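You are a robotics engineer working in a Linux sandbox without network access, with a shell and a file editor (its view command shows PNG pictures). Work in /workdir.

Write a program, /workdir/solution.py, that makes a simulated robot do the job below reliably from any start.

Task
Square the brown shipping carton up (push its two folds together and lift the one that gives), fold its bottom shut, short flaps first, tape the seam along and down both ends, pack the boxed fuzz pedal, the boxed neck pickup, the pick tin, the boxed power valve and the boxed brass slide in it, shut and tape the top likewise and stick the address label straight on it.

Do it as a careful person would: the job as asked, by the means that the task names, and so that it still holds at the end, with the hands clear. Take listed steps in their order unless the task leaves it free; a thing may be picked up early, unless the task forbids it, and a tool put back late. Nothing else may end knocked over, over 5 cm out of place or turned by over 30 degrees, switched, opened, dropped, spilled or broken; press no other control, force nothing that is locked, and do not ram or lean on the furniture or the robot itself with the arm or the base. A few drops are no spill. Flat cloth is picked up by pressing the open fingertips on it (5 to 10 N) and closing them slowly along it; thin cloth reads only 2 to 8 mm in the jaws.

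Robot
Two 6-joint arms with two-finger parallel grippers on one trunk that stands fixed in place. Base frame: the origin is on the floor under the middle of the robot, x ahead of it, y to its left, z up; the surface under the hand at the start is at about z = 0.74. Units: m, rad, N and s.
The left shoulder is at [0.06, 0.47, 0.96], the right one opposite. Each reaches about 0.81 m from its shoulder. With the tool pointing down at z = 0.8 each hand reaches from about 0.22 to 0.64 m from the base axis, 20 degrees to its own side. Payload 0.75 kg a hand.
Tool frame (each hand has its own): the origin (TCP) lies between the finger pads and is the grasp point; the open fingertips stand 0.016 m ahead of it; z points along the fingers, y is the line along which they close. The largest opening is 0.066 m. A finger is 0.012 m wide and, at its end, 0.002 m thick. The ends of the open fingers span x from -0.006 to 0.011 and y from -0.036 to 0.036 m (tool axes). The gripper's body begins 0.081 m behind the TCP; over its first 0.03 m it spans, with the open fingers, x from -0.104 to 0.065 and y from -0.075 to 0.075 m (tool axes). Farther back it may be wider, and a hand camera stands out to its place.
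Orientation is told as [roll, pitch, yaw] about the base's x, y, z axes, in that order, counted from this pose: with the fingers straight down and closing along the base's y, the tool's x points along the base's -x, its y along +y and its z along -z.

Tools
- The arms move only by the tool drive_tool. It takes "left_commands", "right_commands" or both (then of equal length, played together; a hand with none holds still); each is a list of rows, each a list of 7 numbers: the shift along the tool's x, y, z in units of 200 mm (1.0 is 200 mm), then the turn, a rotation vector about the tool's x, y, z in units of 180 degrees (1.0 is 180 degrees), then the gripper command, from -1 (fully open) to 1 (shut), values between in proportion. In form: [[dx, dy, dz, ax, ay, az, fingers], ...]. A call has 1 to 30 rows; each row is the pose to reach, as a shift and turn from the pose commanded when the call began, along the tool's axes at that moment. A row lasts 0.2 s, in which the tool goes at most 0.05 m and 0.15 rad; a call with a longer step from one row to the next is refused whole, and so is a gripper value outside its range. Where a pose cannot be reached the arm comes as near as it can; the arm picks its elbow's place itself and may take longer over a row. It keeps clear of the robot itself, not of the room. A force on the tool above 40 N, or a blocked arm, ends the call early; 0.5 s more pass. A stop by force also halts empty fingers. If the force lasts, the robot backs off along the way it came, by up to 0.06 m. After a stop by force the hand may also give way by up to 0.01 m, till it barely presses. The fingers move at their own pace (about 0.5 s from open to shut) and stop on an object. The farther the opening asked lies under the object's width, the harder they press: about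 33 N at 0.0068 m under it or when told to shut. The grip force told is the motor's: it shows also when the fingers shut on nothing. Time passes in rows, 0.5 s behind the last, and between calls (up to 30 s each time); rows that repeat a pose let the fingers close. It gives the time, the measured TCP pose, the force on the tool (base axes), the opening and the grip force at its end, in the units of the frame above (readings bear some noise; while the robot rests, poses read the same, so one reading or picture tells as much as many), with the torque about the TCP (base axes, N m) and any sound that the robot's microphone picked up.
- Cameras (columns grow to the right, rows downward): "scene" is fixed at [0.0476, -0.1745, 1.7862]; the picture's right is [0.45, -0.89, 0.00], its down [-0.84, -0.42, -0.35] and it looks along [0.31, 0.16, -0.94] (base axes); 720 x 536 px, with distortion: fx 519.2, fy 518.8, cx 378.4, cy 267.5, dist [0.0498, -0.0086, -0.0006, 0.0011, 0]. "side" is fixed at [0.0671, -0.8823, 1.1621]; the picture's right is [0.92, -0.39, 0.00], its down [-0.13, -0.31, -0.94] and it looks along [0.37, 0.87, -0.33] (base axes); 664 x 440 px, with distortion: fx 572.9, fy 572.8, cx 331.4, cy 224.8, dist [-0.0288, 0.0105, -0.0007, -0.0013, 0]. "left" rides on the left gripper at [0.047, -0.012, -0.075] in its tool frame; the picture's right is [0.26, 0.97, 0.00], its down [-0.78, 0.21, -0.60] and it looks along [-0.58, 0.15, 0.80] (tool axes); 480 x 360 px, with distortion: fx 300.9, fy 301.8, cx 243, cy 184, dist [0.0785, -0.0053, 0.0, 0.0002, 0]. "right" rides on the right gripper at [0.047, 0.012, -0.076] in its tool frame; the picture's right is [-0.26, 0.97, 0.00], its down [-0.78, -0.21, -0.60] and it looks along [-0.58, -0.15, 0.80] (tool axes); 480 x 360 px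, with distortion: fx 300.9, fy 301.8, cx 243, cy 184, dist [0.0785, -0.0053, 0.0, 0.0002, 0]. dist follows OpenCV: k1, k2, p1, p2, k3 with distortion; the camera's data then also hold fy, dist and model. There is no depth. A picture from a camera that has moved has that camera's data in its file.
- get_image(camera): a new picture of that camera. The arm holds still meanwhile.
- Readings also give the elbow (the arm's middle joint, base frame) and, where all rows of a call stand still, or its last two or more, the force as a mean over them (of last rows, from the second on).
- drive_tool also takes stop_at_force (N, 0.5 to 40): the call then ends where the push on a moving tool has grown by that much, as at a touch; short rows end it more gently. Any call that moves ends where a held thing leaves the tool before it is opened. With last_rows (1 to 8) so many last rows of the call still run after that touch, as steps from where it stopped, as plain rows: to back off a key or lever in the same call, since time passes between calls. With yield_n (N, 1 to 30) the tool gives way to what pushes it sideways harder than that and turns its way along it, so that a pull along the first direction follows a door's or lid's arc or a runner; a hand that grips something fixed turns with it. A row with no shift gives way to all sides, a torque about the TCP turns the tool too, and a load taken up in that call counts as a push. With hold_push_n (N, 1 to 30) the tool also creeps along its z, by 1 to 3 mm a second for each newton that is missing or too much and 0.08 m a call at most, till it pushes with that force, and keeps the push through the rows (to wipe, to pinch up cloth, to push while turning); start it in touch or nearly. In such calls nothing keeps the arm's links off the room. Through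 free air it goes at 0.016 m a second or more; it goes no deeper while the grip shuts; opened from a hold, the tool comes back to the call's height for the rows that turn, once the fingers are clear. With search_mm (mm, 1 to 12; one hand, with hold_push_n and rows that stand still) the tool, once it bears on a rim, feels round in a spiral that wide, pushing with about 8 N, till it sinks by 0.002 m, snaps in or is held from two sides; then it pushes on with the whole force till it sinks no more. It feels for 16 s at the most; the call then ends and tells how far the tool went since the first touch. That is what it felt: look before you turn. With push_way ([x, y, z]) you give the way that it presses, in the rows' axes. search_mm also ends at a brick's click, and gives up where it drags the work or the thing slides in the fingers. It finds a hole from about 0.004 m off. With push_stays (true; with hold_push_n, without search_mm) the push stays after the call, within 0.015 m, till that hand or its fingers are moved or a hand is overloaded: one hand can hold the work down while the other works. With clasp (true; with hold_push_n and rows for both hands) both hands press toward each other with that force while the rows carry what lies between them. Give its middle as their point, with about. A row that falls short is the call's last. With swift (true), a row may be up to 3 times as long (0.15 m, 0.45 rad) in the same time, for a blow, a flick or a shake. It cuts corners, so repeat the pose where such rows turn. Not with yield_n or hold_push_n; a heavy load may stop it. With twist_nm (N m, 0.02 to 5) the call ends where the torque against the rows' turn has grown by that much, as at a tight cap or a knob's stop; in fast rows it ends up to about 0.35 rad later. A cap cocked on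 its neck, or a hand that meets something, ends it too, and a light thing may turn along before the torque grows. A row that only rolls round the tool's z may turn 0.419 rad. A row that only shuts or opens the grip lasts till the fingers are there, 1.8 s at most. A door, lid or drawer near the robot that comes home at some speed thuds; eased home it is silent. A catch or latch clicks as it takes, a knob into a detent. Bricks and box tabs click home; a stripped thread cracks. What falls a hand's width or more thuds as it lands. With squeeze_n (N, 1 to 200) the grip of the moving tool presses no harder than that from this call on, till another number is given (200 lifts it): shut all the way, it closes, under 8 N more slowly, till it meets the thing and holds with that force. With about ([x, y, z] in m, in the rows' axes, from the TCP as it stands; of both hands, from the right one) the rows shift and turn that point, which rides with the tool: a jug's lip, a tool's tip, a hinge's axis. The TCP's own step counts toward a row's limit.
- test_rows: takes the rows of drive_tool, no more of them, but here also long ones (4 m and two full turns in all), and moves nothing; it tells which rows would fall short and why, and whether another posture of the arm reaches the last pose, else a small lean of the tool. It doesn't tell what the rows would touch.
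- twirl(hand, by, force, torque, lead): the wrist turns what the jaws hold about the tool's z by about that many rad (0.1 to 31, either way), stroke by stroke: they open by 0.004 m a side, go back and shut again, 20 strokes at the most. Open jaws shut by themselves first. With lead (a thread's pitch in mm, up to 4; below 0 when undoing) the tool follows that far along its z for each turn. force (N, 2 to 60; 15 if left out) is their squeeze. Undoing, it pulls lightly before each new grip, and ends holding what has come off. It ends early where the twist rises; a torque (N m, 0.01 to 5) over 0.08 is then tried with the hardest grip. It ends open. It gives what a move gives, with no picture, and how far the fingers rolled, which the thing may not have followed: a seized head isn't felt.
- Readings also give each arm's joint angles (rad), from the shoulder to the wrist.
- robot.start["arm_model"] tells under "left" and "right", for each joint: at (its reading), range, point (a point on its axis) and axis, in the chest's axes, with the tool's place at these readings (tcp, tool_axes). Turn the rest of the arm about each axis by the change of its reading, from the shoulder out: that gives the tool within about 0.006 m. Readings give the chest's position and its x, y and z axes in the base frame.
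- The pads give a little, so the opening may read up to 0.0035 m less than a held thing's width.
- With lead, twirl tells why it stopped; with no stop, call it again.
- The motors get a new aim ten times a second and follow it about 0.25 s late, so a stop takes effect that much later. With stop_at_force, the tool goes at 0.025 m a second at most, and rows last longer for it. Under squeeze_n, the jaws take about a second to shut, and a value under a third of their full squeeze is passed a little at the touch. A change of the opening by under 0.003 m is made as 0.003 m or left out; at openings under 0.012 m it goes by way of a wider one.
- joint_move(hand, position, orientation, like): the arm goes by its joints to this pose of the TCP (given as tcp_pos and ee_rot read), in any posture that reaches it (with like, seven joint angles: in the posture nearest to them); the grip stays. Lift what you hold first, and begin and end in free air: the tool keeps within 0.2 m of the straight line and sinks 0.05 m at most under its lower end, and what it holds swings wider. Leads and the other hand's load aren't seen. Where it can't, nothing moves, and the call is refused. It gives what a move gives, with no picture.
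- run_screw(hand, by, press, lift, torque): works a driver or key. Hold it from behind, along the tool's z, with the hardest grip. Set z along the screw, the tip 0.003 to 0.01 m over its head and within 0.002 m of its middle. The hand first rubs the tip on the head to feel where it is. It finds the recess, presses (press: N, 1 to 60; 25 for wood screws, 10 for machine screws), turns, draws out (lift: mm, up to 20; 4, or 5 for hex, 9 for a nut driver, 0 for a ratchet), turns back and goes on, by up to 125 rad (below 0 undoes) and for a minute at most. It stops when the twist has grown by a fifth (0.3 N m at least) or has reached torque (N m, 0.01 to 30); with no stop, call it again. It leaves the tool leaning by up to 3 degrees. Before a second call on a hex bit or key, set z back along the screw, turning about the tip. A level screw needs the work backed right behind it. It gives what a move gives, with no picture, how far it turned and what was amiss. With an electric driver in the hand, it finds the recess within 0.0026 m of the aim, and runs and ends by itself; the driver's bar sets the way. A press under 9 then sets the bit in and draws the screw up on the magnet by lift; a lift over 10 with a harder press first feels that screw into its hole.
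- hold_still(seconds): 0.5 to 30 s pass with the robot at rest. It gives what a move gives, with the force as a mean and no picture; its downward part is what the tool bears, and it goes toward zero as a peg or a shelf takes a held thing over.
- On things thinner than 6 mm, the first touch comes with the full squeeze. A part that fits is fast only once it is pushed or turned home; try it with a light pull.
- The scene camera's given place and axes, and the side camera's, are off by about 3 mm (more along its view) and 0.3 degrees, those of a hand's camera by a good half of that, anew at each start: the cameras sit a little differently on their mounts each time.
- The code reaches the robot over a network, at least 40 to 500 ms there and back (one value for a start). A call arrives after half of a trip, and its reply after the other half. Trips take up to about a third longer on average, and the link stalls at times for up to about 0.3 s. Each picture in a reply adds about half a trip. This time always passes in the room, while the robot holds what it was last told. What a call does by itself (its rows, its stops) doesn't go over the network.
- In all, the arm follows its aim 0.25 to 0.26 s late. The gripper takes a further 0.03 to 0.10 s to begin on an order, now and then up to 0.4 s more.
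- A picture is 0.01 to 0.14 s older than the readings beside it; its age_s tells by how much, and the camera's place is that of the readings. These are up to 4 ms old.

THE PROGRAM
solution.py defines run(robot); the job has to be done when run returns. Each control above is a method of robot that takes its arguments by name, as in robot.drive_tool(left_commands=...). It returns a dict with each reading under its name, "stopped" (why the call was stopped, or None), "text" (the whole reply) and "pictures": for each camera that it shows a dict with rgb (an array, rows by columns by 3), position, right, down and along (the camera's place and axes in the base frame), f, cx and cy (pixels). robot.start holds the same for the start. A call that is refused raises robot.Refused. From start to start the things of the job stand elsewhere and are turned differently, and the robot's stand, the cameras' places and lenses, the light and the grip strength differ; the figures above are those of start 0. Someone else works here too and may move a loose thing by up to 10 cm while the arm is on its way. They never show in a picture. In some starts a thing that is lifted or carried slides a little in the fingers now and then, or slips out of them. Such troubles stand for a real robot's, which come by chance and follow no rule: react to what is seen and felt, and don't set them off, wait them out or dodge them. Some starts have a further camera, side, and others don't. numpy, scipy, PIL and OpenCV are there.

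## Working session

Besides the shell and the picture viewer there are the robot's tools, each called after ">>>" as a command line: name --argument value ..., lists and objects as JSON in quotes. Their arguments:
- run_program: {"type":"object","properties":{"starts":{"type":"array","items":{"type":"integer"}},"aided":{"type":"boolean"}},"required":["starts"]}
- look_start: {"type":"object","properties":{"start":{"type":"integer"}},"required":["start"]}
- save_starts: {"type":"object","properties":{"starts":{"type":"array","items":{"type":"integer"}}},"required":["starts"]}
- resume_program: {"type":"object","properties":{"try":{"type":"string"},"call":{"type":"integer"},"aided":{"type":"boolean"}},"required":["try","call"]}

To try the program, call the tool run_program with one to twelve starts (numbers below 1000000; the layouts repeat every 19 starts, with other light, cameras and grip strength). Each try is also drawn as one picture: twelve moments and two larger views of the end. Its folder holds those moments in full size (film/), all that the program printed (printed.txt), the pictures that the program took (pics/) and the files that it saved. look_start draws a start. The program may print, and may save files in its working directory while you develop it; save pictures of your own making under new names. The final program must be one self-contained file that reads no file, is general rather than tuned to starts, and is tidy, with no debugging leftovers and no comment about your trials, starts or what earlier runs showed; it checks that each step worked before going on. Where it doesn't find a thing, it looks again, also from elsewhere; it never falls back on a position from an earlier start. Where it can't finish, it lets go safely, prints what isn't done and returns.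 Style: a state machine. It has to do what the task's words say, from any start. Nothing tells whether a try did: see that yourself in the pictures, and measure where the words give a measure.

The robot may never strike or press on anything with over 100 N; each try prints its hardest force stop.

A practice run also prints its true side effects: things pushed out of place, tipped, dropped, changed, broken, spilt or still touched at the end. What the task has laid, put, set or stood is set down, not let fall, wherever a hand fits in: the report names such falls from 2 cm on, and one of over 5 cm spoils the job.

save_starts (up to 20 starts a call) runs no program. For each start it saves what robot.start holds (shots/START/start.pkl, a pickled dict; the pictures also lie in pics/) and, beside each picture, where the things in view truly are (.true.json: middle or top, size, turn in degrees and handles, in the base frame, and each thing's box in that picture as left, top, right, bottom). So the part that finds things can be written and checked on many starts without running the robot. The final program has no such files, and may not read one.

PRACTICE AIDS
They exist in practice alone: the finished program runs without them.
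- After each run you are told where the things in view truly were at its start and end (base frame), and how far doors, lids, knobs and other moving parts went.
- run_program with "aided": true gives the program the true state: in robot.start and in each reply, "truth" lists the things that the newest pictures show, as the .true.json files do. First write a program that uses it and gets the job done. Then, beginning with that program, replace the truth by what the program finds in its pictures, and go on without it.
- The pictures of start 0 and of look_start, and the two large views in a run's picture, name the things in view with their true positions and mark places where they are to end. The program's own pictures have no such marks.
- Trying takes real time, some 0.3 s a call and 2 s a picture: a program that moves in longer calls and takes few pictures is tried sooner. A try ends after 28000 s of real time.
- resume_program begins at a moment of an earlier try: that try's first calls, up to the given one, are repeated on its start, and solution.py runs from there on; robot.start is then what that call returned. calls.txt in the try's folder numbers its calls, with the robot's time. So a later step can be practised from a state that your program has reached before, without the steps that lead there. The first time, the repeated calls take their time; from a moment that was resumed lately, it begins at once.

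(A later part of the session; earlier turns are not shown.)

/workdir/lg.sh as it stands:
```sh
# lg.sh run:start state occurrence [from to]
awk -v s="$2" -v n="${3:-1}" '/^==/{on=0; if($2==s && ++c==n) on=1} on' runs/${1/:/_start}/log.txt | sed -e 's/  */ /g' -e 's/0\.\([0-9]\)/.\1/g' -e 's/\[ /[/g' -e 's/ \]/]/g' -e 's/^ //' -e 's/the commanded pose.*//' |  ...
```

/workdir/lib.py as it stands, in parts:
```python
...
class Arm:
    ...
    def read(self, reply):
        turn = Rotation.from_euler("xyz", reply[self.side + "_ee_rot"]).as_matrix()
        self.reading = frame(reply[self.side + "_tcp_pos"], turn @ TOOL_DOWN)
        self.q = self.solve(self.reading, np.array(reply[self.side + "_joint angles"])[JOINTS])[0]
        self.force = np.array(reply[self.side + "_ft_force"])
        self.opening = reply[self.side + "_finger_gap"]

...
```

```bash
cd /workdir && sed -n 345,670p src/h_job.py; cat src/i_run.py
```

```text
        """Folds the short flaps in, both at once so that the carton stays put, and keeps them down with one hand."""
        body, move, stand = self.body, self.move, self.carton.pose

        def hands(angle, lift=0.0):
            return [stand @ on_short_flap(sign, angle, lift) for sign in (1, -1)]

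        body.swing(*(shifted(hand, Z * 0.06) for hand in hands(0, 0.06)), openings=dict(left=0, right=0))
        self.sight.check_unmoved(self.carton)
        body.both(hands(0, 0.025), free=True)
        body.settle()
        body.both(*(hands(angle) for angle in np.linspace(0, 104, 9)), speed=0.08, pushes=down(left=3, right=3))
        if max(self.left.miss[2], self.right.miss[2]) > 0.015:
            raise Trouble("the short flaps do not go down")
        move([on_short_flap(1, 80, 0.003), on_short_flap(1, 50, 0.02), shifted(spanning(45, 0.015), Z * 0.015)],
             openings=dict(left=[0, 0, OPENING]), speed=0.12, free=True)
        body.settle(0.002, sides=["left"])
        move([spanning(angle) for angle in (50, 65, 80, 90, 98)], speed=0.08, pushes=down(left=3))
        clear = shifted(on_short_flap(-1, 70, 0.02), Z * 0.04 - Y * 0.05)
        move(right=[on_short_flap(-1, 80, 0.005), clear], speed=0.08)

    def fold(self):
        """Folds the far long flap over the short ones and holds it down while the near one is folded."""
        body, move, (stance, stand, _, (near, far, _)) = self.body, self.move, self.carton
        if far < 36:
            self.fold_short_flaps()
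        else:
            body.swing(shifted(stand @ spanning(98), Z * 0.12), openings=dict(left=OPENING, right=0),
                       right=shifted(stand @ on_long_flap(1, far), Z * 0.1 - Y * 0.07))
        self.push_long_flap(1, far)
        holding = touching(leaning(Y, 25, Y, (0.035, 0.045, 0)), Z)
        over = [shifted(holding, by) for by in ((-0.03, 0.02, 0.06), (0, 0, 0.04))]
        move([shifted(spanning(98), (0, 0.01, 0.03)), *over], openings=dict(left=[OPENING, 0, 0]), speed=0.1, free=True,
             squeeze_n=200)
        body.fingers(self.left, 0, rows=2)
        body.settle(0.002, sides=["left"])
        move([holding], speed=0.06, pushes=down(left=9))
        move(right=[shifted(on_long_flap(1, 90), by) for by in (Z * 0.04, Z * 0.07 - Y * 0.09)], free=True)
        self.push_long_flap(-1, near)
        clear = on_long_flap(-1, 40, 0.02)
        move([shifted(holding, by) for by in ((0.01, 0, 0.03), (0.03, 0, 0.06), (0, 0.1, 0.1))],
             [on_long_flap(-1, 60, 0.003), clear, shifted(clear, Z * 0.05 - Y * 0.09)], speed=0.1, free=True)
        return self.expect(stance, stand, flaps=CREASED)

    # ------------------------------------------------------------ taping

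    def gun_way(self, gun):
        """The hand's poses from the grip, leaning as little as its wrist allows, up to where the gun is in the air."""
        for roll in range(6, 26, 2):
            grip = turned(GUN_GRIP, X * roll * DEG, GUN_GRIP[:3, 3] * (1, 1, 0))
            with contextlib.suppress(OutOfReach):
                q = self.right.posture(gun @ grip, -1)
                if q[3] < 0 and self.right.slack(q) > 0.02:
                    way = [gun @ gun_on_nose(share) @ grip for share in (0, 0.1, 0.25, 0.4, 0.6, 0.8, 1)]
                    return way + [shifted(turned(way[-1], -Z * 10 * DEG, way[-1][:3, 3]), Z * 0.22)]
        raise OutOfReach("the tape gun is out of reach")

    def look_for_gun(self, aside):
        guess, arm = shifted(self.gun, aside), self.right
        looking = turned(GUN_GRIP, X * 20 * DEG, Z * 0)
        self.body.swing(right=arm.posture(arm.peering(looking, guess[:3, 3], 0.3), -1))
        return self.sight.gun(guess)

    def take_gun(self):
        """Grips the handle as deep as the bench allows and tips the gun up over its nose."""
        body, arm = self.body, self.right
        self.gun = seek(self.look_for_gun)
        if self.gun_home is None:
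            self.gun_home = self.gun
        way = self.gun_way(self.gun)
        body.line(right=way[0] @ frame((0, 0, -0.07)), openings=dict(right=0.04), free=True)
        body.settle(sides=["right"])
        if body.lower(arm, way[0] @ frame((0, 0, -0.012))) > 0.008:
            raise Trouble("the fingers do not get round the tape gun's handle")
        body.line(right=way[0], speed=0.05, free=True)
        body.settle(sides=["right"])
        body.fingers(arm, 0, rows=5, squeeze_n=200)
        if abs(arm.opening - HANDLE) > 0.004:
            raise Trouble("the tape gun's handle is not in the grip")
        self.load["right"] = self.return_gun
        arm.carry(2.5, apply(inv(GUN_GRIP), (-0.047, 0, 0)), apply(inv(GUN_GRIP), ROLLER))
        body.line(right=way[1:-1], speed=0.1, holding=True)
        arm.carry(4.5, apply(inv(GUN_GRIP), (0.02, 0, 0)), arm.point)
        body.line(right=way[-1], speed=0.12, holding=True)

    def return_gun(self):
        """Stands the gun on its nose where it lay, and lets it sink on its side."""
        body, arm, way = self.body, self.right, self.gun_way(shifted(self.gun_home, -Y * 0.005))
        if arm.opening < HANDLE / 2:
            arm.carry()
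            del self.load["right"]
            raise Trouble("the tape gun has slipped out")
        body.line(right=[way[-1], shifted(way[-2], Z * 0.02)], speed=0.12)
        body.line(right=way[-2], speed=0.05)
        arm.carry(2.5, apply(inv(GUN_GRIP), (-0.047, 0, 0)), arm.point)
        body.line(right=way[-3::-1], speed=0.1)
        arm.carry()
        del self.load["right"]
        self.gun = self.gun_home
        body.fingers(arm, 0.04, rows=4)
        body.line(right=[way[0] @ frame((0, 0, -0.05)), shifted(way[2], Z * 0.17)], speed=0.1, free=True)
        return self.inspect

    def tape(self):
        """Holds the flaps shut and runs the gun up the far end, along the seam and down the near end."""
        body, (stance, stand, *_) = self.body, self.carton
        astride = stand @ touching(leaning(Y, 42, X, (0, 0.075, 0)), Z)
        beside = stand @ touching(leaning(X, 38, Y, (0.057, 0.02, 0)), Z)
        body.swing(left=[shifted(astride, Z * 0.14 + stand[:3, 1] * 0.03), shifted(astride, Z * 0.07)],
                   openings=dict(left=OPENING))
        self.sight.check_unmoved(self.carton)
        body.settle(sides=["left"])
        body.line(left=[shifted(astride, Z * 0.04), astride], speed=0.06, openings=dict(left=[OPENING, 0.04]),
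                  pushes=down(left=8))
        self.take_gun()
        roller, high = Roller(body, self.sight, stand), LEVELS["bottom"] - stand[2, 3]
        try:
            roller.approach(high)
            roller.far_half()
            self.expect(stance, stand, flaps=TAPED)
            self.make_way(astride, beside)
            roller.near_half()
        except Trouble:
            roller.tear_off()
            raise
        self.strips[stance] += 1
        self.unchecked = True
        body.line(left=[shifted(beside, Z * 0.04), shifted(beside, Z * 0.12 + stand[:3, 0] * 0.18)], free=True)
        roller.roll((0.15, 0.1 + high, 55), speed=0.1)
        return self.return_gun

    def make_way(self, astride, beside):
        """Takes the left hand off the seam, and holds the carton down beside it."""
        body, (across, along, _) = self.body, self.carton.pose[:3, :3].T
        body.line(left=shifted(astride, Z * 0.03 + along * 0.02), speed=0.06)
        body.swing(left=[shifted(astride, Z * 0.07 + along * 0.06 + across * 0.1),
                         shifted(beside, Z * 0.04 + across * 0.03)])
        body.line(left=shifted(beside, Z * 0.015), free=True)
        body.settle(sides=["left"])
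        body.line(left=beside, speed=0.05, pushes=down(left=12))

    def check_tape(self):
        """Has the seam taped again where the pictures show a gap."""
        self.unchecked, stance = False, self.carton.stance
        if self.sight.tape_on(self.carton) or self.strips[stance] > 2:
            self.taped.add(stance)
        return self.next_step

    # ------------------------------------------------------------ packing

    def spread(self):
        """Bends the long flaps outward, so that a hand fits in between them."""
        body, (stance, stand, _, (near, far, short)) = self.body, self.carton

        def flaps(angle, lift=0.0, inward=0.0):
            return [stand @ inside_long_flap(sign, angle + inward * max(0, now), lift)
                    for sign, now in ((1, far), (-1, near))]

        body.swing(*(shifted(hand, Z * 0.06) for hand in flaps(0, 0.02, 1)), openings=dict(left=0, right=0))
        self.sight.check_unmoved(self.carton)
        body.both(flaps(0, 0.02, 1), free=True)
        body.settle()
        body.both(*(flaps(-angle) for angle in np.linspace(0, 80, 7)), speed=0.08, pushes=down(left=3, right=3))
        body.both(flaps(-55), flaps(-30, 0.005), [shifted(hand, Z * 0.08) for hand in flaps(-20, 0.01)], speed=0.1,
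                  free=True)
        return self.expect(stance, stand, flaps=(-35, -35, short))

    def look_for_good(self, aside):
        middle = self.tray[:3, 3] + aside
        self.body.swing(left=self.left.peering(leaning(Y, 10, X), middle, 0.36))
        return self.sight.good(self.to_pack[0], middle)

    def grip_on(self, good):
        """The handier of the two ways to grip one of the goods, in its frame."""
        arm, choices = self.left, []
        for yaw in (90, -90):
            hand = good.pose @ flat_frame(0, 0, 0, yaw * DEG) @ on_good(self.to_pack[0])
            if hand[0, 3] < 0.28 and abs(hand[0, 1]) > 0.7:
                hand = turned(hand, Y * 8 * DEG, apply(hand, Z * TIP))
            with contextlib.suppress(OutOfReach):
                q = arm.posture(hand)
                choices.append((min(arm.slack(q), 0.3) - 0.05 * abs(q[5]), inv(good.pose) @ hand))
        if not choices:
            raise OutOfReach(f"the {self.to_pack[0]} is out of reach")
        return max(choices, key=lambda choice: choice[0])[1]

    def take_good(self):
        """Picks up the next of the goods, unless it has slipped into the carton already."""
        body, arm, name = self.body, self.left, self.to_pack[0]
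        try:
            good = seek(self.look_for_good, ROUND_TRAY)
        except Unseen:
            body.swing(left=arm.peering(leaning(Y, 40, X), self.carton.pose[:3, 3], 0.26))
            if not self.sight.good_inside(name, self.carton.pose):
                raise
            self.to_pack.pop(0)
            return self.inspect
        if good.pose[0, 3] < NEAREST_GRIP:
            return self.draw_out(good)
        grip = self.grip_on(good)
        body.swing(left=arm.peering(good.pose @ grip, good.pose[:3, 3], 0.19))
        good = self.sight.good_close_by(name, good)
        hand = good.pose @ grip
        lowest = apply(hand, Z * TIP)[2] - abs(hand[2, 1]) * OPENING / 2
        hand = shifted(hand, Z * max(0, TRAY_FLOOR + 0.003 - lowest))
        body.line(left=shifted(hand, Z * 0.03), openings=dict(left=min(OPENING, good.size[1] + 0.018)), free=True)
        body.settle(sides=["left"])
        if body.lower(arm, hand) > 0.007:
            raise Trouble(f"the fingers do not get round the {name}")
        body.fingers(arm, 0, rows=6, squeeze_n=12)
        width, self.heights[name] = sorted(GOODS[name][1:], key=lambda side: abs(side - 0.001 - arm.opening))
        if not -0.007 < arm.opening - width < 0.004:
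            raise Trouble(f"the {name} is not in the grip")
        self.load["left"], self.taken_from = self.return_good, hand
        body.line(left=shifted(hand, Z * 0.08), holding=True)
        return self.stow_good

    def draw_out(self, good):
        """Slides one of the goods away from the trunk, where the open hand has no room."""
        body, start = self.body, touching(leaning(X, 25, Y, good.pose[:3, 3]), Z)
        end = shifted(start, X * (NEAREST_GRIP + 0.02 - good.pose[0, 3]))
        body.swing(left=start @ frame((0, 0, -0.08)), openings=dict(left=0.02))
        body.line(left=start @ frame((0, 0, -0.015)), free=True)
        body.line(left=start, speed=0.05, rows=3, pushes=down(left=4))
        body.line(left=end, speed=0.05, pushes=down(left=4))
        body.line(left=[shifted(end, Z * z) for z in (0.03, 0.08)], speed=0.1, openings=dict(left=[0.02, OPENING]))
        return self.take_good

    def stow_good(self):
        """Sets what the left hand holds down at its place in the carton."""
        body, arm, name = self.body, self.left, self.to_pack[0]
        (x, y, under), width, grip = PACKING[name], arm.opening, on_good(name)
        floor = TABLE + 0.006 + self.heights[under]
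        place = self.carton.pose @ frame((x, y, floor + self.heights[name] - LEVELS["top"]))
        tilt = np.sign(x) * (0 if under else 9) * DEG
        hand = shifted(place @ frame(axes=rot(-Y * tilt)) @ grip, Z * (0.002 + abs(tilt) * width / 2))
        above = place @ shifted(turned(grip, -X * 8 * DEG, Z * 0), (-x / 2, 0, LEVELS["top"] + FLAP + 0.015 - floor))
        body.swing(left=[shifted(above, Y * 0.2), above], holding=True)
        self.sight.check_unmoved(self.carton)
        body.line(left=shifted(hand, Z * 0.065), holding=True, free=True)
        body.settle(0.002, sides=["left"])
        short = body.lower(arm, hand, holding=True)
        if arm.opening < 0.015:
            raise Trouble(f"the {name} has slipped out")
        if place[2, 3] + short > LEVELS["top"] - 0.008:
            raise Trouble(f"the {name} finds no room in the carton")
        del self.load["left"]
        self.to_pack.pop(0)
        arm.aim_q = arm.q + arm.offset
        body.fingers(arm, min(OPENING, width + 0.01), rows=4)
        body.line(left=[shifted(hand, Z * 0.065), above], speed=0.1)
        return self.inspect

    def return_good(self):
        body, arm, hand = self.body, self.left, self.taken_from
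        if arm.opening > 0.015:
            body.swing(left=[shifted(hand, Z * 0.2), shifted(hand, Z * 0.06)])
            body.lower(arm, hand)
        del self.load["left"]
        body.fingers(arm, arm.opening + 0.012, rows=4)
        body.line(left=shifted(arm.aim, Z * 0.05), speed=0.1)
        return self.inspect

    # ------------------------------------------------------------ labelling

    def look_for_label(self, aside):
        guess = frame((*(self.tray[:2, 3] + aside[:2] - (0.068, 0.722)), FEEDER_TOP))
        self.body.swing(right=self.right.peering(leaning(-Y, 30, -X), guess[:3, 3], 0.28))
        return self.sight.label(guess, 0.09)

    def take_label(self):
        """Gets a finger under the label's free corner, tips it up, and pinches it off the feeder."""
        body, label = self.body, seek(self.look_for_label)
        beside = shifted(under_label(0, 0.036), -Y * 0.022)
        body.swing(right=[label @ shifted(beside, Z * 0.13), label @ shifted(beside, Z * 0.05 - Y * 0.04)])
        label = self.sight.label(label, 0.025)
        body.line(right=[label @ shifted(beside, Z * 0.03), label @ beside], speed=0.06, free=True,
                  openings=dict(right=0.036))
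        body.settle(sides=["right"])
        body.line(right=label @ under_label(0, 0.036), speed=0.03)
        body.line(right=[label @ under_label(8, 0.028), label @ under_label(15, 0.02)], speed=0.03, rows=4,
                  openings=dict(right=[0.028, 0.02]))
        body.line(right=label @ under_label(20, 0), rows=5, openings=dict(right=[0]), squeeze_n=200)
        self.load["right"] = self.inspect
        body.line(right=[label @ under_label(42, 0), shifted(label @ under_label(42, 0), Z * 0.1)], speed=0.06)
        return self.inspect

    def stick_label(self):
        """Sees how the label hangs in the right hand, lays it in its place, and holds it there with the left."""
        body, arm, place = self.body, self.right, self.carton.pose @ LABEL_PLACE

        def look(aside):
            body.swing(left=self.watching(aside)[0])
            return self.sight.held_label(place @ frame(Z * 0.037, rot(-X * 14 * DEG)))

        body.swing(right=[arm.posture(place @ at_label(-0.014, z, 10), -1) for z in (0.16, 0.043)])
        body.settle(sides=["right"])
        self.sight.check_unmoved(self.carton)
        try:
            seen = seek(look)
        except Unseen:
            del self.load["right"]
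            raise
        hand = place @ inv(flat_frame(*seen[:2, 3], place[2, 3] + 0.04, yaw_of(seen))) @ arm.aim
        body.swing(left=shifted(place @ on_label(0.015, 0.12), Y * 0.08), openings=dict(left=0.04))
        body.line(right=shifted(hand, Z * 0.02), speed=0.05, free=True)
        body.settle(sides=["right"])
        body.line(right=hand, speed=0.03)
        body.line(left=place @ on_label(0.015, 0.025), free=True)
        body.settle(sides=["left"])
        body.line(left=place @ on_label(0.015), speed=0.04, pushes=down(left=7))
        del self.load["right"]
        self.label = "laid"
        body.line(right=shifted(hand, Z * 0.007), rows=4, openings=dict(right=[0.016]))
        body.line(right=shifted(arm.aim, -place[:3, 1] * 0.035), speed=0.03)
        body.line(right=shifted(arm.aim, Z * 0.12 - place[:3, 1] * 0.05), free=True)
        return self.press_label

    def press_label(self):
        body, arm, place = self.body, self.left, self.carton.pose @ LABEL_PLACE
        for along in (-0.005, -0.025, -0.042, 0.028, 0.042):
            body.line(left=[shifted(arm.aim, Z * 0.015), place @ on_label(along, 0.015)], speed=0.08,
                      openings=dict(left=0.04))
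            body.line(left=place @ on_label(along), speed=0.05, rows=3, pushes=down(left=7))
        self.label = "pressed"
        body.line(left=[shifted(arm.aim, Z * 0.03), shifted(arm.aim, Z * 0.1 + Y * 0.08)], speed=0.08)
        return self.inspect


# ---------------------------------------------------------------- running the state machine

# How often a state may be entered before the job is given up.
MOST_VISITS = collections.defaultdict(lambda: 7, inspect=70, next_step=80, turn_to_tape=12, turn_back=12, recover=14,
                                      take_good=12, stow_good=10)


def run(robot):
    job, visits = Job(robot), collections.Counter()
    state = job.survey
    while state:
        name = state.__name__
        visits[name] += 1
        if visits[name] > MOST_VISITS[name]:
            state = job.give_up
        try:
            state = state()
        except Trouble as trouble:
            print(f"{name}: {trouble}")
            state = job.recover
```

```bash
cd /workdir && python3 - <<'E'
import glob,re
import numpy as np
v=[]
for f in sorted(glob.glob('runs/1[01]*/log.txt')):
    vals=[(int(m.group(1)),float(m.group(2)),float(m.group(3))) for m in re.finditer(r'\*roller (-?\d+) q ([\d.]+) ([\d.]+)',open(f).read())]
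    v+= [(x,f) for x in vals]
a=np.array([x[0][0] for x in v]); print(len(a), np.percentile(a,[0,1,5,25,50,75,95,99,100]))
for x in v:
    if x[0][0]<-4 or x[0][0]>19: print(x)
E
sed -n 1,150p src/f1_edges.py | sed -n 85,150p
```

```text
118 [-36.   -10.32   1.     6.     8.    12.    17.    19.    21.  ]
((-11, 0.19, 0.54), 'runs/107_start59/log.txt')
((-7, 0.18, 0.52), 'runs/107_start59/log.txt')
((21, 0.27, 0.49), 'runs/112_start64/log.txt')
((-36, 0.23, 0.42), 'runs/117_start75/log.txt')
        pixels, normals, turn = eye.trace(points[seen], ways[seen])
        found += [v for v in np.max([eye.edginess(pixels + shift + normals * t, turn) for t in (-1, 0, 1)], 0) if v]
    return Found(sum(found) - 0.24 * len(found), sum(found) / max(len(found), len(points) / 6), thing, shifts)


def search(eyes, solids, spacing, about, reach, turn, count):
    """The likeliest few ways to slide a shape by up to a reach and turn it about a point, with their scores."""
    step = min(6 * norm(eye.origin - about) / eye.view.focal[0] for eye in eyes)
    radius = np.linalg.norm((edges_of(solids, spacing)[0] - about)[:, :2], axis=1).mean()
    slides = level_grid(*[step * np.arange(-(reach // step), reach // step + 1)] * 2, 0)
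    turns = np.linspace(-turn, turn, 2 * int(turn * radius / step / 1.3 + 0.5) + 1) * (turn * radius > step * 0.65)
    scores = np.zeros((len(turns), *slides.shape[:2]))
    for score, angle in zip(scores, turns):
        moved = [(turned(pose, Z * angle, about), *rest) for pose, *rest in solids]
        points, ways = edges_of(moved, spacing)
        for eye in eyes:
            seen = unhidden(points, moved, eye.origin)
            pixels = eye.view.project(points[seen] + slides[:, :, None])
            score += eye.edginess(pixels, eye.trace(points[seen], ways[seen])[2], True).sum(-1)
    return [(scores[k, i, j], shifted(turned(np.eye(4), Z * turns[k], about), slides[i, j]))
            for k, i, j in peaks(scores, 5, count)]


def peaks(values, size, count):
    found = np.argwhere(values == maximum_filter(values, size))
    return sorted(map(tuple, found), key=lambda index: -values[index])[:count]


def fit(eyes, shape, vary, spread, spacing):
    """Draws the thing vary(values) onto the edges near it; each picture may be off by a few pixels as a whole."""
    count, spread = len(spread), np.r_[spread, [1.5] * 2 * len(eyes)]
    scaled, steps = np.zeros(len(spread)), np.linspace(-2.4, 2.4, 17)
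    for reach in (4, 4, 3, 3, 2, 2, 1.5, 1.5, 1.5):
        values = scaled * spread
        solids = shape(vary(values[:count]))
        points, ways = edges_of(solids, spacing)
        nearby = values[:count] + np.diag(spread[:count] / 100)
        varied = np.array([edges_of(shape(vary(other)), spacing)[0] for other in nearby])
        firmness, pull = np.eye(len(spread)), -scaled
        for k, eye in enumerate(eyes):
            seen, own = unhidden(points, solids, eye.origin), slice(count + 2 * k, count + 2 * k + 2)
            pixels, normals, turn = eye.trace(points[seen], ways[seen])
            slopes = np.zeros((len(spread), len(pixels)))
            slopes[:count] = ((eye.view.project(varied[:, seen]) - pixels) * normals).sum(-1) * 100
            slopes[own] = (normals * spread[own]).T
            across = pixels + values[own] + normals * (steps * reach)[:, None, None]
            odds = np.maximum(eye.edginess(across, turn), 0) ** 2 * np.exp(-steps ** 2 / 2)[:, None]
            weight = odds.sum(0) / (odds.sum(0) + 0.2) / (2 * reach) ** 2
            firmness += slopes * weight @ slopes.T
            pull += slopes * weight @ (steps * reach @ odds / (odds.sum(0) + 1e-9))
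        scaled = scaled + 1.4 * np.linalg.solve(firmness, pull)
    values = scaled * spread
    return match(eyes, shape, vary(values[:count]), spacing, values[count:].reshape(-1, 2))


def best_of(founds):
    return max(founds, key=lambda found: found.score)


def locate(eyes, shape, guess, spacing, reach, turn, shift=(0.02, 0.02, 1e-4), tilt=(1e-4, 1e-4, 0.15)):
    """Finds a rigid thing near a guess of its frame; shift and tilt tell how freely it may then be fitted."""
    def refine(seed):
        return fit(eyes, shape, lambda values: seed @ nudge(values), (*shift, *tilt), spacing)

    moves = search(eyes, shape(guess), 2 * spacing, guess[:3, 3], reach, turn * DEG, 5)
    return best_of(refine(move @ guess) for _, move in moves)
```

```bash
cd /workdir && cat src/b_arm.py | sed -n 1,320p
```

```text
# ---------------------------------------------------------------- arms

JOINTS = [0, 1, 3, 4, 5, 6]
TOOL_DOWN = np.diag([-1.0, 1, -1])
TIP = 0.016
OPENING = 0.066
REACH = 0.578
STIFFNESS = vec(80, 215, 215, 62, 250, 14)


def camera_pose(picture):
    axes = np.column_stack([picture["right"], picture["down"], picture["along"]])
    return frame(picture["position"], Rotation.from_matrix(axes).as_matrix())


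class Arm:
    """Kinematics of one arm, with the correction from its readings to its true pose."""

    def __init__(self, start, side):
        model = start["arm_model"][side]
        chest = np.array(start["chest position"])
        self.side = side
        self.sign = 1 if side == "left" else -1
        self.home = np.array(model["at"])[JOINTS]
        self.limits = np.array(model["range"])[JOINTS]
        self.points = np.array(model["point"])[JOINTS] + chest
        self.axes = unit(np.array(model["axis"])[JOINTS])
        axes = Rotation.from_matrix(np.array(model["tool_axes"]).T).as_matrix()
        self.tcp = frame(np.array(model["tcp"]) + chest, axes)
        self.offset = np.zeros(6)
        self.mount = np.eye(4)
        self.grip = -1.0
        self.carry()
        self.read(start)
        self.resync()
        self.camera = inv(self.reading) @ camera_pose(start["pictures"][side])

    def read(self, reply):
        turn = Rotation.from_euler("xyz", reply[self.side + "_ee_rot"]).as_matrix()
        self.reading = frame(reply[self.side + "_tcp_pos"], turn @ TOOL_DOWN)
        self.q = self.solve(self.reading, np.array(reply[self.side + "_joint angles"])[JOINTS])[0]
        self.force = np.array(reply[self.side + "_ft_force"])
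        self.opening = reply[self.side + "_finger_gap"]

    def carry(self, weight=0.0, middle=Z * 0, point=Z * TIP):
        """Tells what the hand bears, and with which point it pushes (both in the tool's frame)."""
        self.weight, self.middle, self.point = weight, middle, point

    def resync(self):
        self.command, self.aim_q = self.reading.copy(), self.q + self.offset
        self.rubbing, self.push = np.zeros(6), np.zeros(3)

    def ordered(self, q, rubbing, push):
        """The pose to order so that the soft, rubbing joints come to q with the fingertips pushing."""
        now, places, axes = self.chain(q - self.offset)
        radius = norm(((now[:3, 3] + places[4]) / 2 - self.points[1])[:2])
        trail = rubbing * vec(0.0045, 0.024 * radius, 0.007, 0.003, 0.003, 0.006)
        torque = (np.cross(axes, apply(now, self.point) - places) @ push
                  + np.cross(axes, apply(now, self.middle) - places) @ Z * self.weight)
        return self.forward(q - self.offset + trail + torque / STIFFNESS)

    def learn(self, share):
        """In free air, what is left between aim and pose is an error in the tracked command."""
        miss = self.reading @ inv(self.forward(self.aim_q - self.offset))
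        self.command = blend(self.command, miss @ self.command, share)

    def chain(self, q):
        """Tool pose, joint places and joint axes at the angles q."""
        turn, shift, places, axes = np.eye(3), np.zeros(3), [], []
        for point, axis, angle in zip(self.points, self.axes, q - self.home):
            places.append(turn @ point + shift)
            axes.append(turn @ axis)
            step = rot(axes[-1] * angle)
            turn, shift = step @ turn, step @ (shift - places[-1]) + places[-1]
        return frame(shift, turn) @ self.tcp, np.array(places), np.array(axes)

    def forward(self, q):
        return self.chain(q)[0]

    def solve(self, pose, q):
        """The joint angles near q for a tool pose, and the error that is left."""
        for _ in range(40):
            now, places, axes = self.chain(q)
            error = np.r_[pose[:3, 3] - now[:3, 3], 0.2 * rotvec(pose[:3, :3] @ now[:3, :3].T)]
            if norm(error) < 2e-5:
                break
            jac = np.vstack([np.cross(axes, now[:3, 3] - places).T, 0.2 * axes.T])
            step = np.linalg.solve(jac.T @ jac + 1e-5 * np.eye(6), jac.T @ error)
            q = q + step * min(1, 0.4 / np.abs(step).max())
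        return q, norm(error)

    def slack(self, q):
        """How far (rad) a posture is from the joints' ends and from a stretched elbow."""
        q = q - self.offset
        stretch = 6 * (REACH - norm(self.chain(q)[1][4] - self.points[1]))
        return min((q - self.limits[:, 0]).min() - 0.04, (self.limits[:, 1] - q).min() - 0.04, stretch)

    def posture(self, pose, wrist_bend=1):
        """The elbow-up posture for a tool pose, with the wrist bent down (1) or up (-1)."""
        pose = self.eased(pose)
        wrist = apply(pose, (0, 0, -0.2)) - self.points[1]
        heading = np.arctan2(wrist[1], wrist[0]) * self.axes[0, 2]
        distance = min(norm(wrist), 0.6)
        half = np.arccos(distance / 0.606)
        rise = np.arctan2(wrist[2], norm(wrist[:2]))
        q = vec(heading, 1.374 - rise - half, 2 * half + 0.197, 0, 0, 0)
        now, _, axes = self.chain(q)
        forearm = now[:3, 2]
        bend = wrist_bend * np.cross(forearm, pose[:3, 2])
        q[4] = wrist_bend * np.arctan2(norm(bend), forearm @ pose[:3, 2])
        q[3] = np.arctan2(axes[3] @ np.cross(axes[4], bend), axes[4] @ bend)
        now, _, axes = self.chain(q)
        q[5] = np.arctan2(axes[5] @ np.cross(now[:3, 1], pose[:3, 1]), now[:3, 1] @ pose[:3, 1])
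        q, error = self.solve(pose, q)
        if error > 1e-3 or self.slack(q) < -0.035:
            raise OutOfReach(f"the {self.side} hand cannot reach its goal")
        return q

    def eased(self, pose):
        """Leans a hand that is just out of reach toward the shoulder, about the point that it works with."""
        point, shoulder = apply(pose, self.point), self.points[1]
        for _ in range(30):
            wrist = apply(pose, (0, 0, -0.2))
            if norm(wrist - shoulder) < REACH:
                break
            pose = turned(pose, unit(np.cross(wrist - point, shoulder - point)) * DEG / 2, point)
        return pose

    def peering(self, hand, target, distance):
        """Shifts a hand so that its camera sees a target above the fingers, from a distance."""
        camera = hand @ self.camera
        return shifted(hand, target - apply(camera, unit((-0.03, -0.22, 1)) * distance))

    @property
    def pose(self):
        return self.forward(self.q + self.offset)

    @property
    def aim(self):
        return self.forward(self.aim_q)

    @property
    def miss(self):
        """How far the point that the hand works with is off its aim."""
        return apply(self.pose, self.point) - apply(self.aim, self.point)

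    @property
    def tip(self):
        return apply(self.pose, Z * TIP)


def grip_for(opening):
    return float(np.clip(1 - 2 * opening / OPENING, -1, 1))


class Body:
    """Moves both arms along paths given in true poses, and takes pictures."""

    def __init__(self, robot):
        self.robot = robot
        self.left, self.right = (Arm(robot.start, side) for side in SIDES)
        self.arms = {"left": self.left, "right": self.right}
        self.scene_fix = np.eye(4)
        self.sounds = []

    def call(self, control, **arguments):
        try:
            return getattr(self.robot, control)(**arguments)
        except self.robot.Refused as refusal:
            raise Trouble(str(refusal)) from refusal

    def take(self, reply):
        self.sounds += re.findall(r"[a-z]+", str(reply.get("heard", "")))
        for arm in self.arms.values():
            arm.read(reply)
        return reply

    def play(self, tracks, free=False, pushes=None, holding=False, **options):
        """Runs one list of (joint angles, grip) per arm."""
        count = max(len(track) for track in tracks.values())
        plans = {}
        for side, track in tracks.items():
            arm = self.arms[side]
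            q, rubbing, plans[side] = arm.aim_q, arm.rubbing, []
            ramp = np.zeros((count, 3))
            if pushes and side in pushes:
                ramp = np.linspace(arm.push, pushes[side], count + 1)[1:]
            for (goal, grip), push in zip(track + track[-1:] * count, ramp):
                q, rubbing = goal, np.clip(rubbing + (goal - q) / 0.001, -1, 1)
                plans[side].append((arm.ordered(q, rubbing, push), grip, q, rubbing, push))
        k = 0
        while k < len(plans[side]):
            before = {s: plan[k - 1][0] if k else self.arms[s].command for s, plan in plans.items()}
            if any(d > 0.049 or a > 0.147 for d, a in (gap(before[s], plans[s][k][0]) for s in plans)):
                for side, plan in plans.items():
                    plan.insert(k, (blend(before[side], plan[k][0], 0.5), *plan[k][1:]))
            else:
                k += 1
        first = 0
        while first < k:
            rows = {}
            for side, plan in plans.items():
                arm, part = self.arms[side], plan[first:first + 30]
                steps = [(inv(arm.command) @ pose, grip) for pose, grip, *_ in part]
                rows[side + "_commands"] = [
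                    [float(v) for v in (*(step[:3, 3] / 0.2), *(rotvec(step[:3, :3]) / np.pi), grip)]
                    for step, grip in steps]
                arm.command, arm.grip, arm.aim_q, arm.rubbing, arm.push = part[-1]
            reply = self.take(self.call("drive_tool", **rows, **options))
            short = [key for key in reply if "out of reach" in key or "short" in key]
            for side in plans:
                if reply["stopped"] or any(side in key for key in short):
                    self.arms[side].resync()
            let_go = re.search(r"row (\d+).*held thing left", reply["stopped"] or "")
            if let_go and not holding:
                first += int(let_go[1]) - 1
                rest = {side: [(q, grip) for _, grip, q, *_ in plan[first:]] for side, plan in plans.items()}
                return self.play(rest, free, pushes, **options)
            if reply["stopped"]:
                raise Trouble(reply["stopped"])
            if short:
                raise OutOfReach(short[0])
            first += 30
        if free:
            for side in plans:
                self.arms[side].learn(0.6)

    def settle(self, within=0.001, tries=3, sides=SIDES):
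        """Brings hands in free air closer to their aims."""
        for _ in range(tries):
            tracks = {}
            for side in sides:
                arm = self.arms[side]
                if norm(arm.force) > 22 and norm(arm.miss) > within:
                    raise Trouble(f"the {side} hand is blocked")
                if norm(arm.miss) > within:
                    tracks[side] = [(arm.aim_q, arm.grip)]
                    arm.aim_q = arm.q + arm.offset
            if tracks:
                self.play(tracks, free=True)

    def lower(self, arm, pose, **options):
        """Goes down to a pose in short steps till something holds the hand up, and tells how far above it that is."""
        start = arm.aim
        for share in np.linspace(0, 1, int(gap(start, pose)[0] / 0.014) + 2)[1:]:
            self.line(**{arm.side: blend(start, pose, share)}, speed=0.07, **options)
            if arm.miss[2] > 0.006:
                break
        return arm.tip[2] - apply(pose, Z * TIP)[2]

    def line(self, left=None, right=None, speed=0.15, openings=None, rows=1, **options):
        """Takes the hands in step through poses, on straight lines."""
        paths = {side: [self.arms[side].aim] + (path if isinstance(path, list) else [path])
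                 for side, path in zip(SIDES, (left, right)) if path is not None}
        legs = max(len(path) for path in paths.values()) - 1
        paths = {s: p + p[-1:] * (legs + 1 - len(p)) for s, p in paths.items()}
        lengths = [max(max(d / (0.2 * speed), a / min(0.13, speed), 1e-6)
                       for d, a in (gap(p[k], p[k + 1]) for p in paths.values())) for k in range(legs)]
        marks = np.r_[0, np.cumsum(lengths)]
        times = np.interp(np.linspace(0, marks[-1], max(rows, int(marks[-1]) + 1) + 1)[1:], marks, np.arange(legs + 1))
        tracks = {}
        for side, path in paths.items():
            arm = self.arms[side]
            q, tracks[side] = arm.aim_q, []
            grip = [arm.grip]
            if openings and side in openings:
                wanted = openings[side]
                grip = grip + list(map(grip_for, wanted)) if isinstance(wanted, list) else [grip_for(wanted)]
            for t in times:
                k = min(int(t), legs - 1)
                q, error = arm.solve(arm.eased(blend(path[k], path[k + 1], t - k)), q)
                if error > 1e-3 or arm.slack(q) < -0.035:
                    raise OutOfReach(f"the {side} hand cannot reach along its way")
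                tracks[side].append((q, float(np.interp(t, np.arange(len(grip)), grip))))
        self.play(tracks, **options)

    def swing(self, left=None, right=None, openings=None, **options):
        """Takes the hands through poses in free air, by their joints."""
        tracks = {}
        for side, path in zip(SIDES, (left, right)):
            if path is None:
                continue
            arm = self.arms[side]
            q, tracks[side] = arm.aim_q, []
            grip = grip_for(openings[side]) if openings and side in openings else arm.grip
            for pose in path if isinstance(path, list) else [path]:
                goal = pose if pose.ndim == 1 else arm.posture(pose)
                fine = [arm.forward(q + (goal - q) * t) for t in np.linspace(0, 1, 21)]
                size = np.array([gap(a, b) for a, b in zip(fine, fine[1:])]) / (0.046, 0.138)
                count = int(max(20 * size.max(), np.abs(goal - q).max() / 0.2)) + 1
                tracks[side] += [(q + (goal - q) * (k + 1) / count, grip) for k in range(count)]
                q = goal
        with contextlib.suppress(OutOfReach):
            self.play(tracks, free=True, **options)
        for side, track in tracks.items():
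            arm, (goal, grip) = self.arms[side], track[-1]
            if np.abs(arm.q + arm.offset - goal).max() > 0.6 or np.any(arm.aim_q != goal):
                self.change_posture(arm, goal - arm.offset)
                self.play({side: [(goal, grip)] * 2}, free=True, **options)

    def change_posture(self, arm, q):
        """Takes an arm to a posture that it did not find by itself along the rows."""
        pose = arm.forward(q)
        angles = Rotation.from_matrix(pose[:3, :3] @ TOOL_DOWN).as_euler("xyz")
        self.take(self.call("joint_move", hand=arm.side, position=pose[:3, 3].tolist(), orientation=angles.tolist(),
                            like=np.insert(q, 2, 0).tolist()))
        arm.resync()

    def both(self, *pairs, **options):
        """Takes the hands through pairs of poses."""
        self.line(*map(list, zip(*pairs)), **options)

    def fingers(self, arm, opening, rows=3, **options):
        """Sets the opening of a hand where it stands."""
        self.play({arm.side: [(arm.aim_q, grip_for(opening))] * rows}, **options)

    def look(self, camera):
        return View(self.call("get_image", camera=camera)["pictures"][camera], camera, self)
```

```bash
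cd /workdir && bash lg.sh 117:72 centre 1 2>/dev/null | head -30; head -30 runs/117_start72/log.txt | cut -c1-220; cat runs/117_start72/printed.txt | head
```

```text
== 39.4
34 centre:1413 | l[.25 .057 .837] e[3 1 -2] F[-2 4 2] g.0000 | r[.357 -.151 .839] e[3 -3 0] F[-3 -2 0] g.0000 
*check_unmoved q .34 .34
36 centre:1415 | l[.25 .052 .77] e[3 -3 1] F[0 -1 2] g.0000 | r[.355 -.149 .767] e[0 -1 -2] F[1 1 2] g.0000 
37 centre:1416 | l[.245 .057 .75] e[-3 1 1] F[-1 3 7] g.0000 | r[.353 -.149 .749] e[-1 -1 0] F[-2 -6 12] g.0000 
TROUBLE hand out of reach, approached as far as the arm can [('centre', 1416), ('both', 418)]
@ backW=178 leftW=2 rightW=2 | [.269, .015, .743] -62.0 1
== survey 0.0
  1    4.7 survey:1311 | l[0.265 0.58  1.057] e[-5  0 -3] F[3 0 1] g0.0659 | r[ 0.269 -0.579  1.054] e[-1  1 -6] F[3 0 2] g0.0659  
  3    6.5 survey:1315 | l[0.227 0.402 0.96 ] e[1 2 4] F[ 3 -1  1] g0.0659 | r[ 0.225 -0.399  0.957] e[-1  2  1] F[3 0 2] g0.0659  
  6    8.9 survey:1315 | l[0.347 0.478 0.963] e[ 1  0 -4] F[-3 -1 -2] g0.0659 | r[ 0.348 -0.479  0.966] e[ 1 -1  0] F[-3  1 -2] g0.0659  
  9   10.6 survey:1315 | l[0.421 0.292 0.939] e[-2  2 -1] F[-5  2 -1] g0.0659 | r[ 0.424 -0.29   0.937] e[ 1  0 -3] F[-4 -1  0] g0.0659  
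 12   13.0 survey:1315 | l[0.489 0.203 0.952] e[ 3  1 -1] F[ 5 -4 -1] g0.0659 | r[ 0.486 -0.204  0.951] e[-1 -2 -2] F[5 2 0] g0.0659  
 15   16.3 survey:1315 | l[0.434 0.105 0.963] e[ 1  0 -3] F[-5  3 -1] g0.0659 | r[ 0.433 -0.106  0.963] e[ 0 -2 -2] F[-4 -2  0] g0.0659  
 18   18.4 survey:1315 | l[0.429 0.128 0.957] e[ 1 -1 -3] F[-4  5 -1] g0.0659 | r[ 0.428 -0.129  0.958] e[-1  0 -2] F[-3 -4 -1] g0.0659  
 21   20.3 survey:1315 | l[0.22  0.254 0.956] e[ 2 -5  2] F[ 2 -4  1] g0.0659 | r[ 0.219 -0.257  0.954] e[2 2 0] F[2 4 0] g0.0659  
 24   23.6 survey:1315 | l[0.282 0.159 0.963] e[-1  3 -2] F[-2  4 -1] g0.0659 | r[ 0.284 -0.158  0.966] e[ 1 -2  0] F[-1 -3  0] g0.0659  
 27   25.1 survey:1315 | l[0.246 0.226 0.975] e[ 1 -2  0] F[ 1 -4  0] g0.0659 | r[ 0.241 -0.228  0.977] e[-4  1  2] F[1 4 1] g0.0659  
  *station [0.327 0.269] [ 0.349 -0.296] q 0.58 0.55
== inspect 25.1
 30   39.4 look_at_carton:1301 | l[0.3   0.217 0.985] e[-3  2  0] F[-4  1 -2] g0.0659 | r[ 0.276 -0.321  0.986] e[ 0  0 -1] F[5 2 0] g0.0659  
  *carton tube [ 0.301 -0.046] 28 r2 [0 0 0] q 0.47
== centre 39.4
 34   44.4 centre:1413 | l[0.25  0.057 0.837] e[ 3  1 -2] F[-2  4  2] g0.0000 | r[ 0.357 -0.151  0.839] e[ 3 -3  0] F[-3 -2  0] g0.0000  
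  *check_unmoved None q 0.34 0.34
 36   46.8 centre:1415 | l[0.25  0.052 0.77 ] e[ 3 -3  1] F[ 0 -1  2] g0.0000 | r[ 0.355 -0.149  0.767] e[ 0 -1 -2] F[1 1 2] g0.0000  
 37   48.1 centre:1416 | l[0.245 0.057 0.75 ] e[-3  1  1] F[-1  3  7] g0.0000 | r[ 0.353 -0.149  0.749] e[-1 -1  0] F[-2 -6 12] g0.0000  
TROUBLE left hand out of reach, approached as far as the arm can [('centre', 1416), ('both', 418)]
  @ 39  backW=178 leftW=2 rightW=2 | [0.269, 0.015, 0.743] -62.0 1
== recover 48.1
 40   49.6 recover:1374 | l[0.245 0.053 0.751] e[ 0 -3  1] F[-1 -1  6] g0.0118  
 41   51.2 recover:1375 | l[0.242 0.079 0.788] e[-3  3 -8] F[ 2 -3 -3] g0.0120  
 42   54.8 recover:1378 | l[0.242 0.156 1.039] e[-3 -1 -6] F[-1  0 -3] g0.0120  
 43   56.1 recover:1374 | r[ 0.354 -0.144  0.75 ] e[0 5 1] F[-2 -1  8] g0.0113  
 44   57.7 recover:1375 | r[ 0.348 -0.168  0.786] e[-5  1 -9] F[ 3  3 -4] g0.0120  
 45   61.3 recover:1378 | r[ 0.348 -0.247  1.036] e[-5  2 -8] F[ 0  1 -1] g0.0120  
== inspect 61.3
TROUBLE left hand out of reach, approached as far as the arm can [('centre', 1416), ('both', 418)]
  @ 39  backW=178 leftW=2 rightW=2 | [0.269, 0.015, 0.743] -62.0 1
The carton is packed, taped and labelled.
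```

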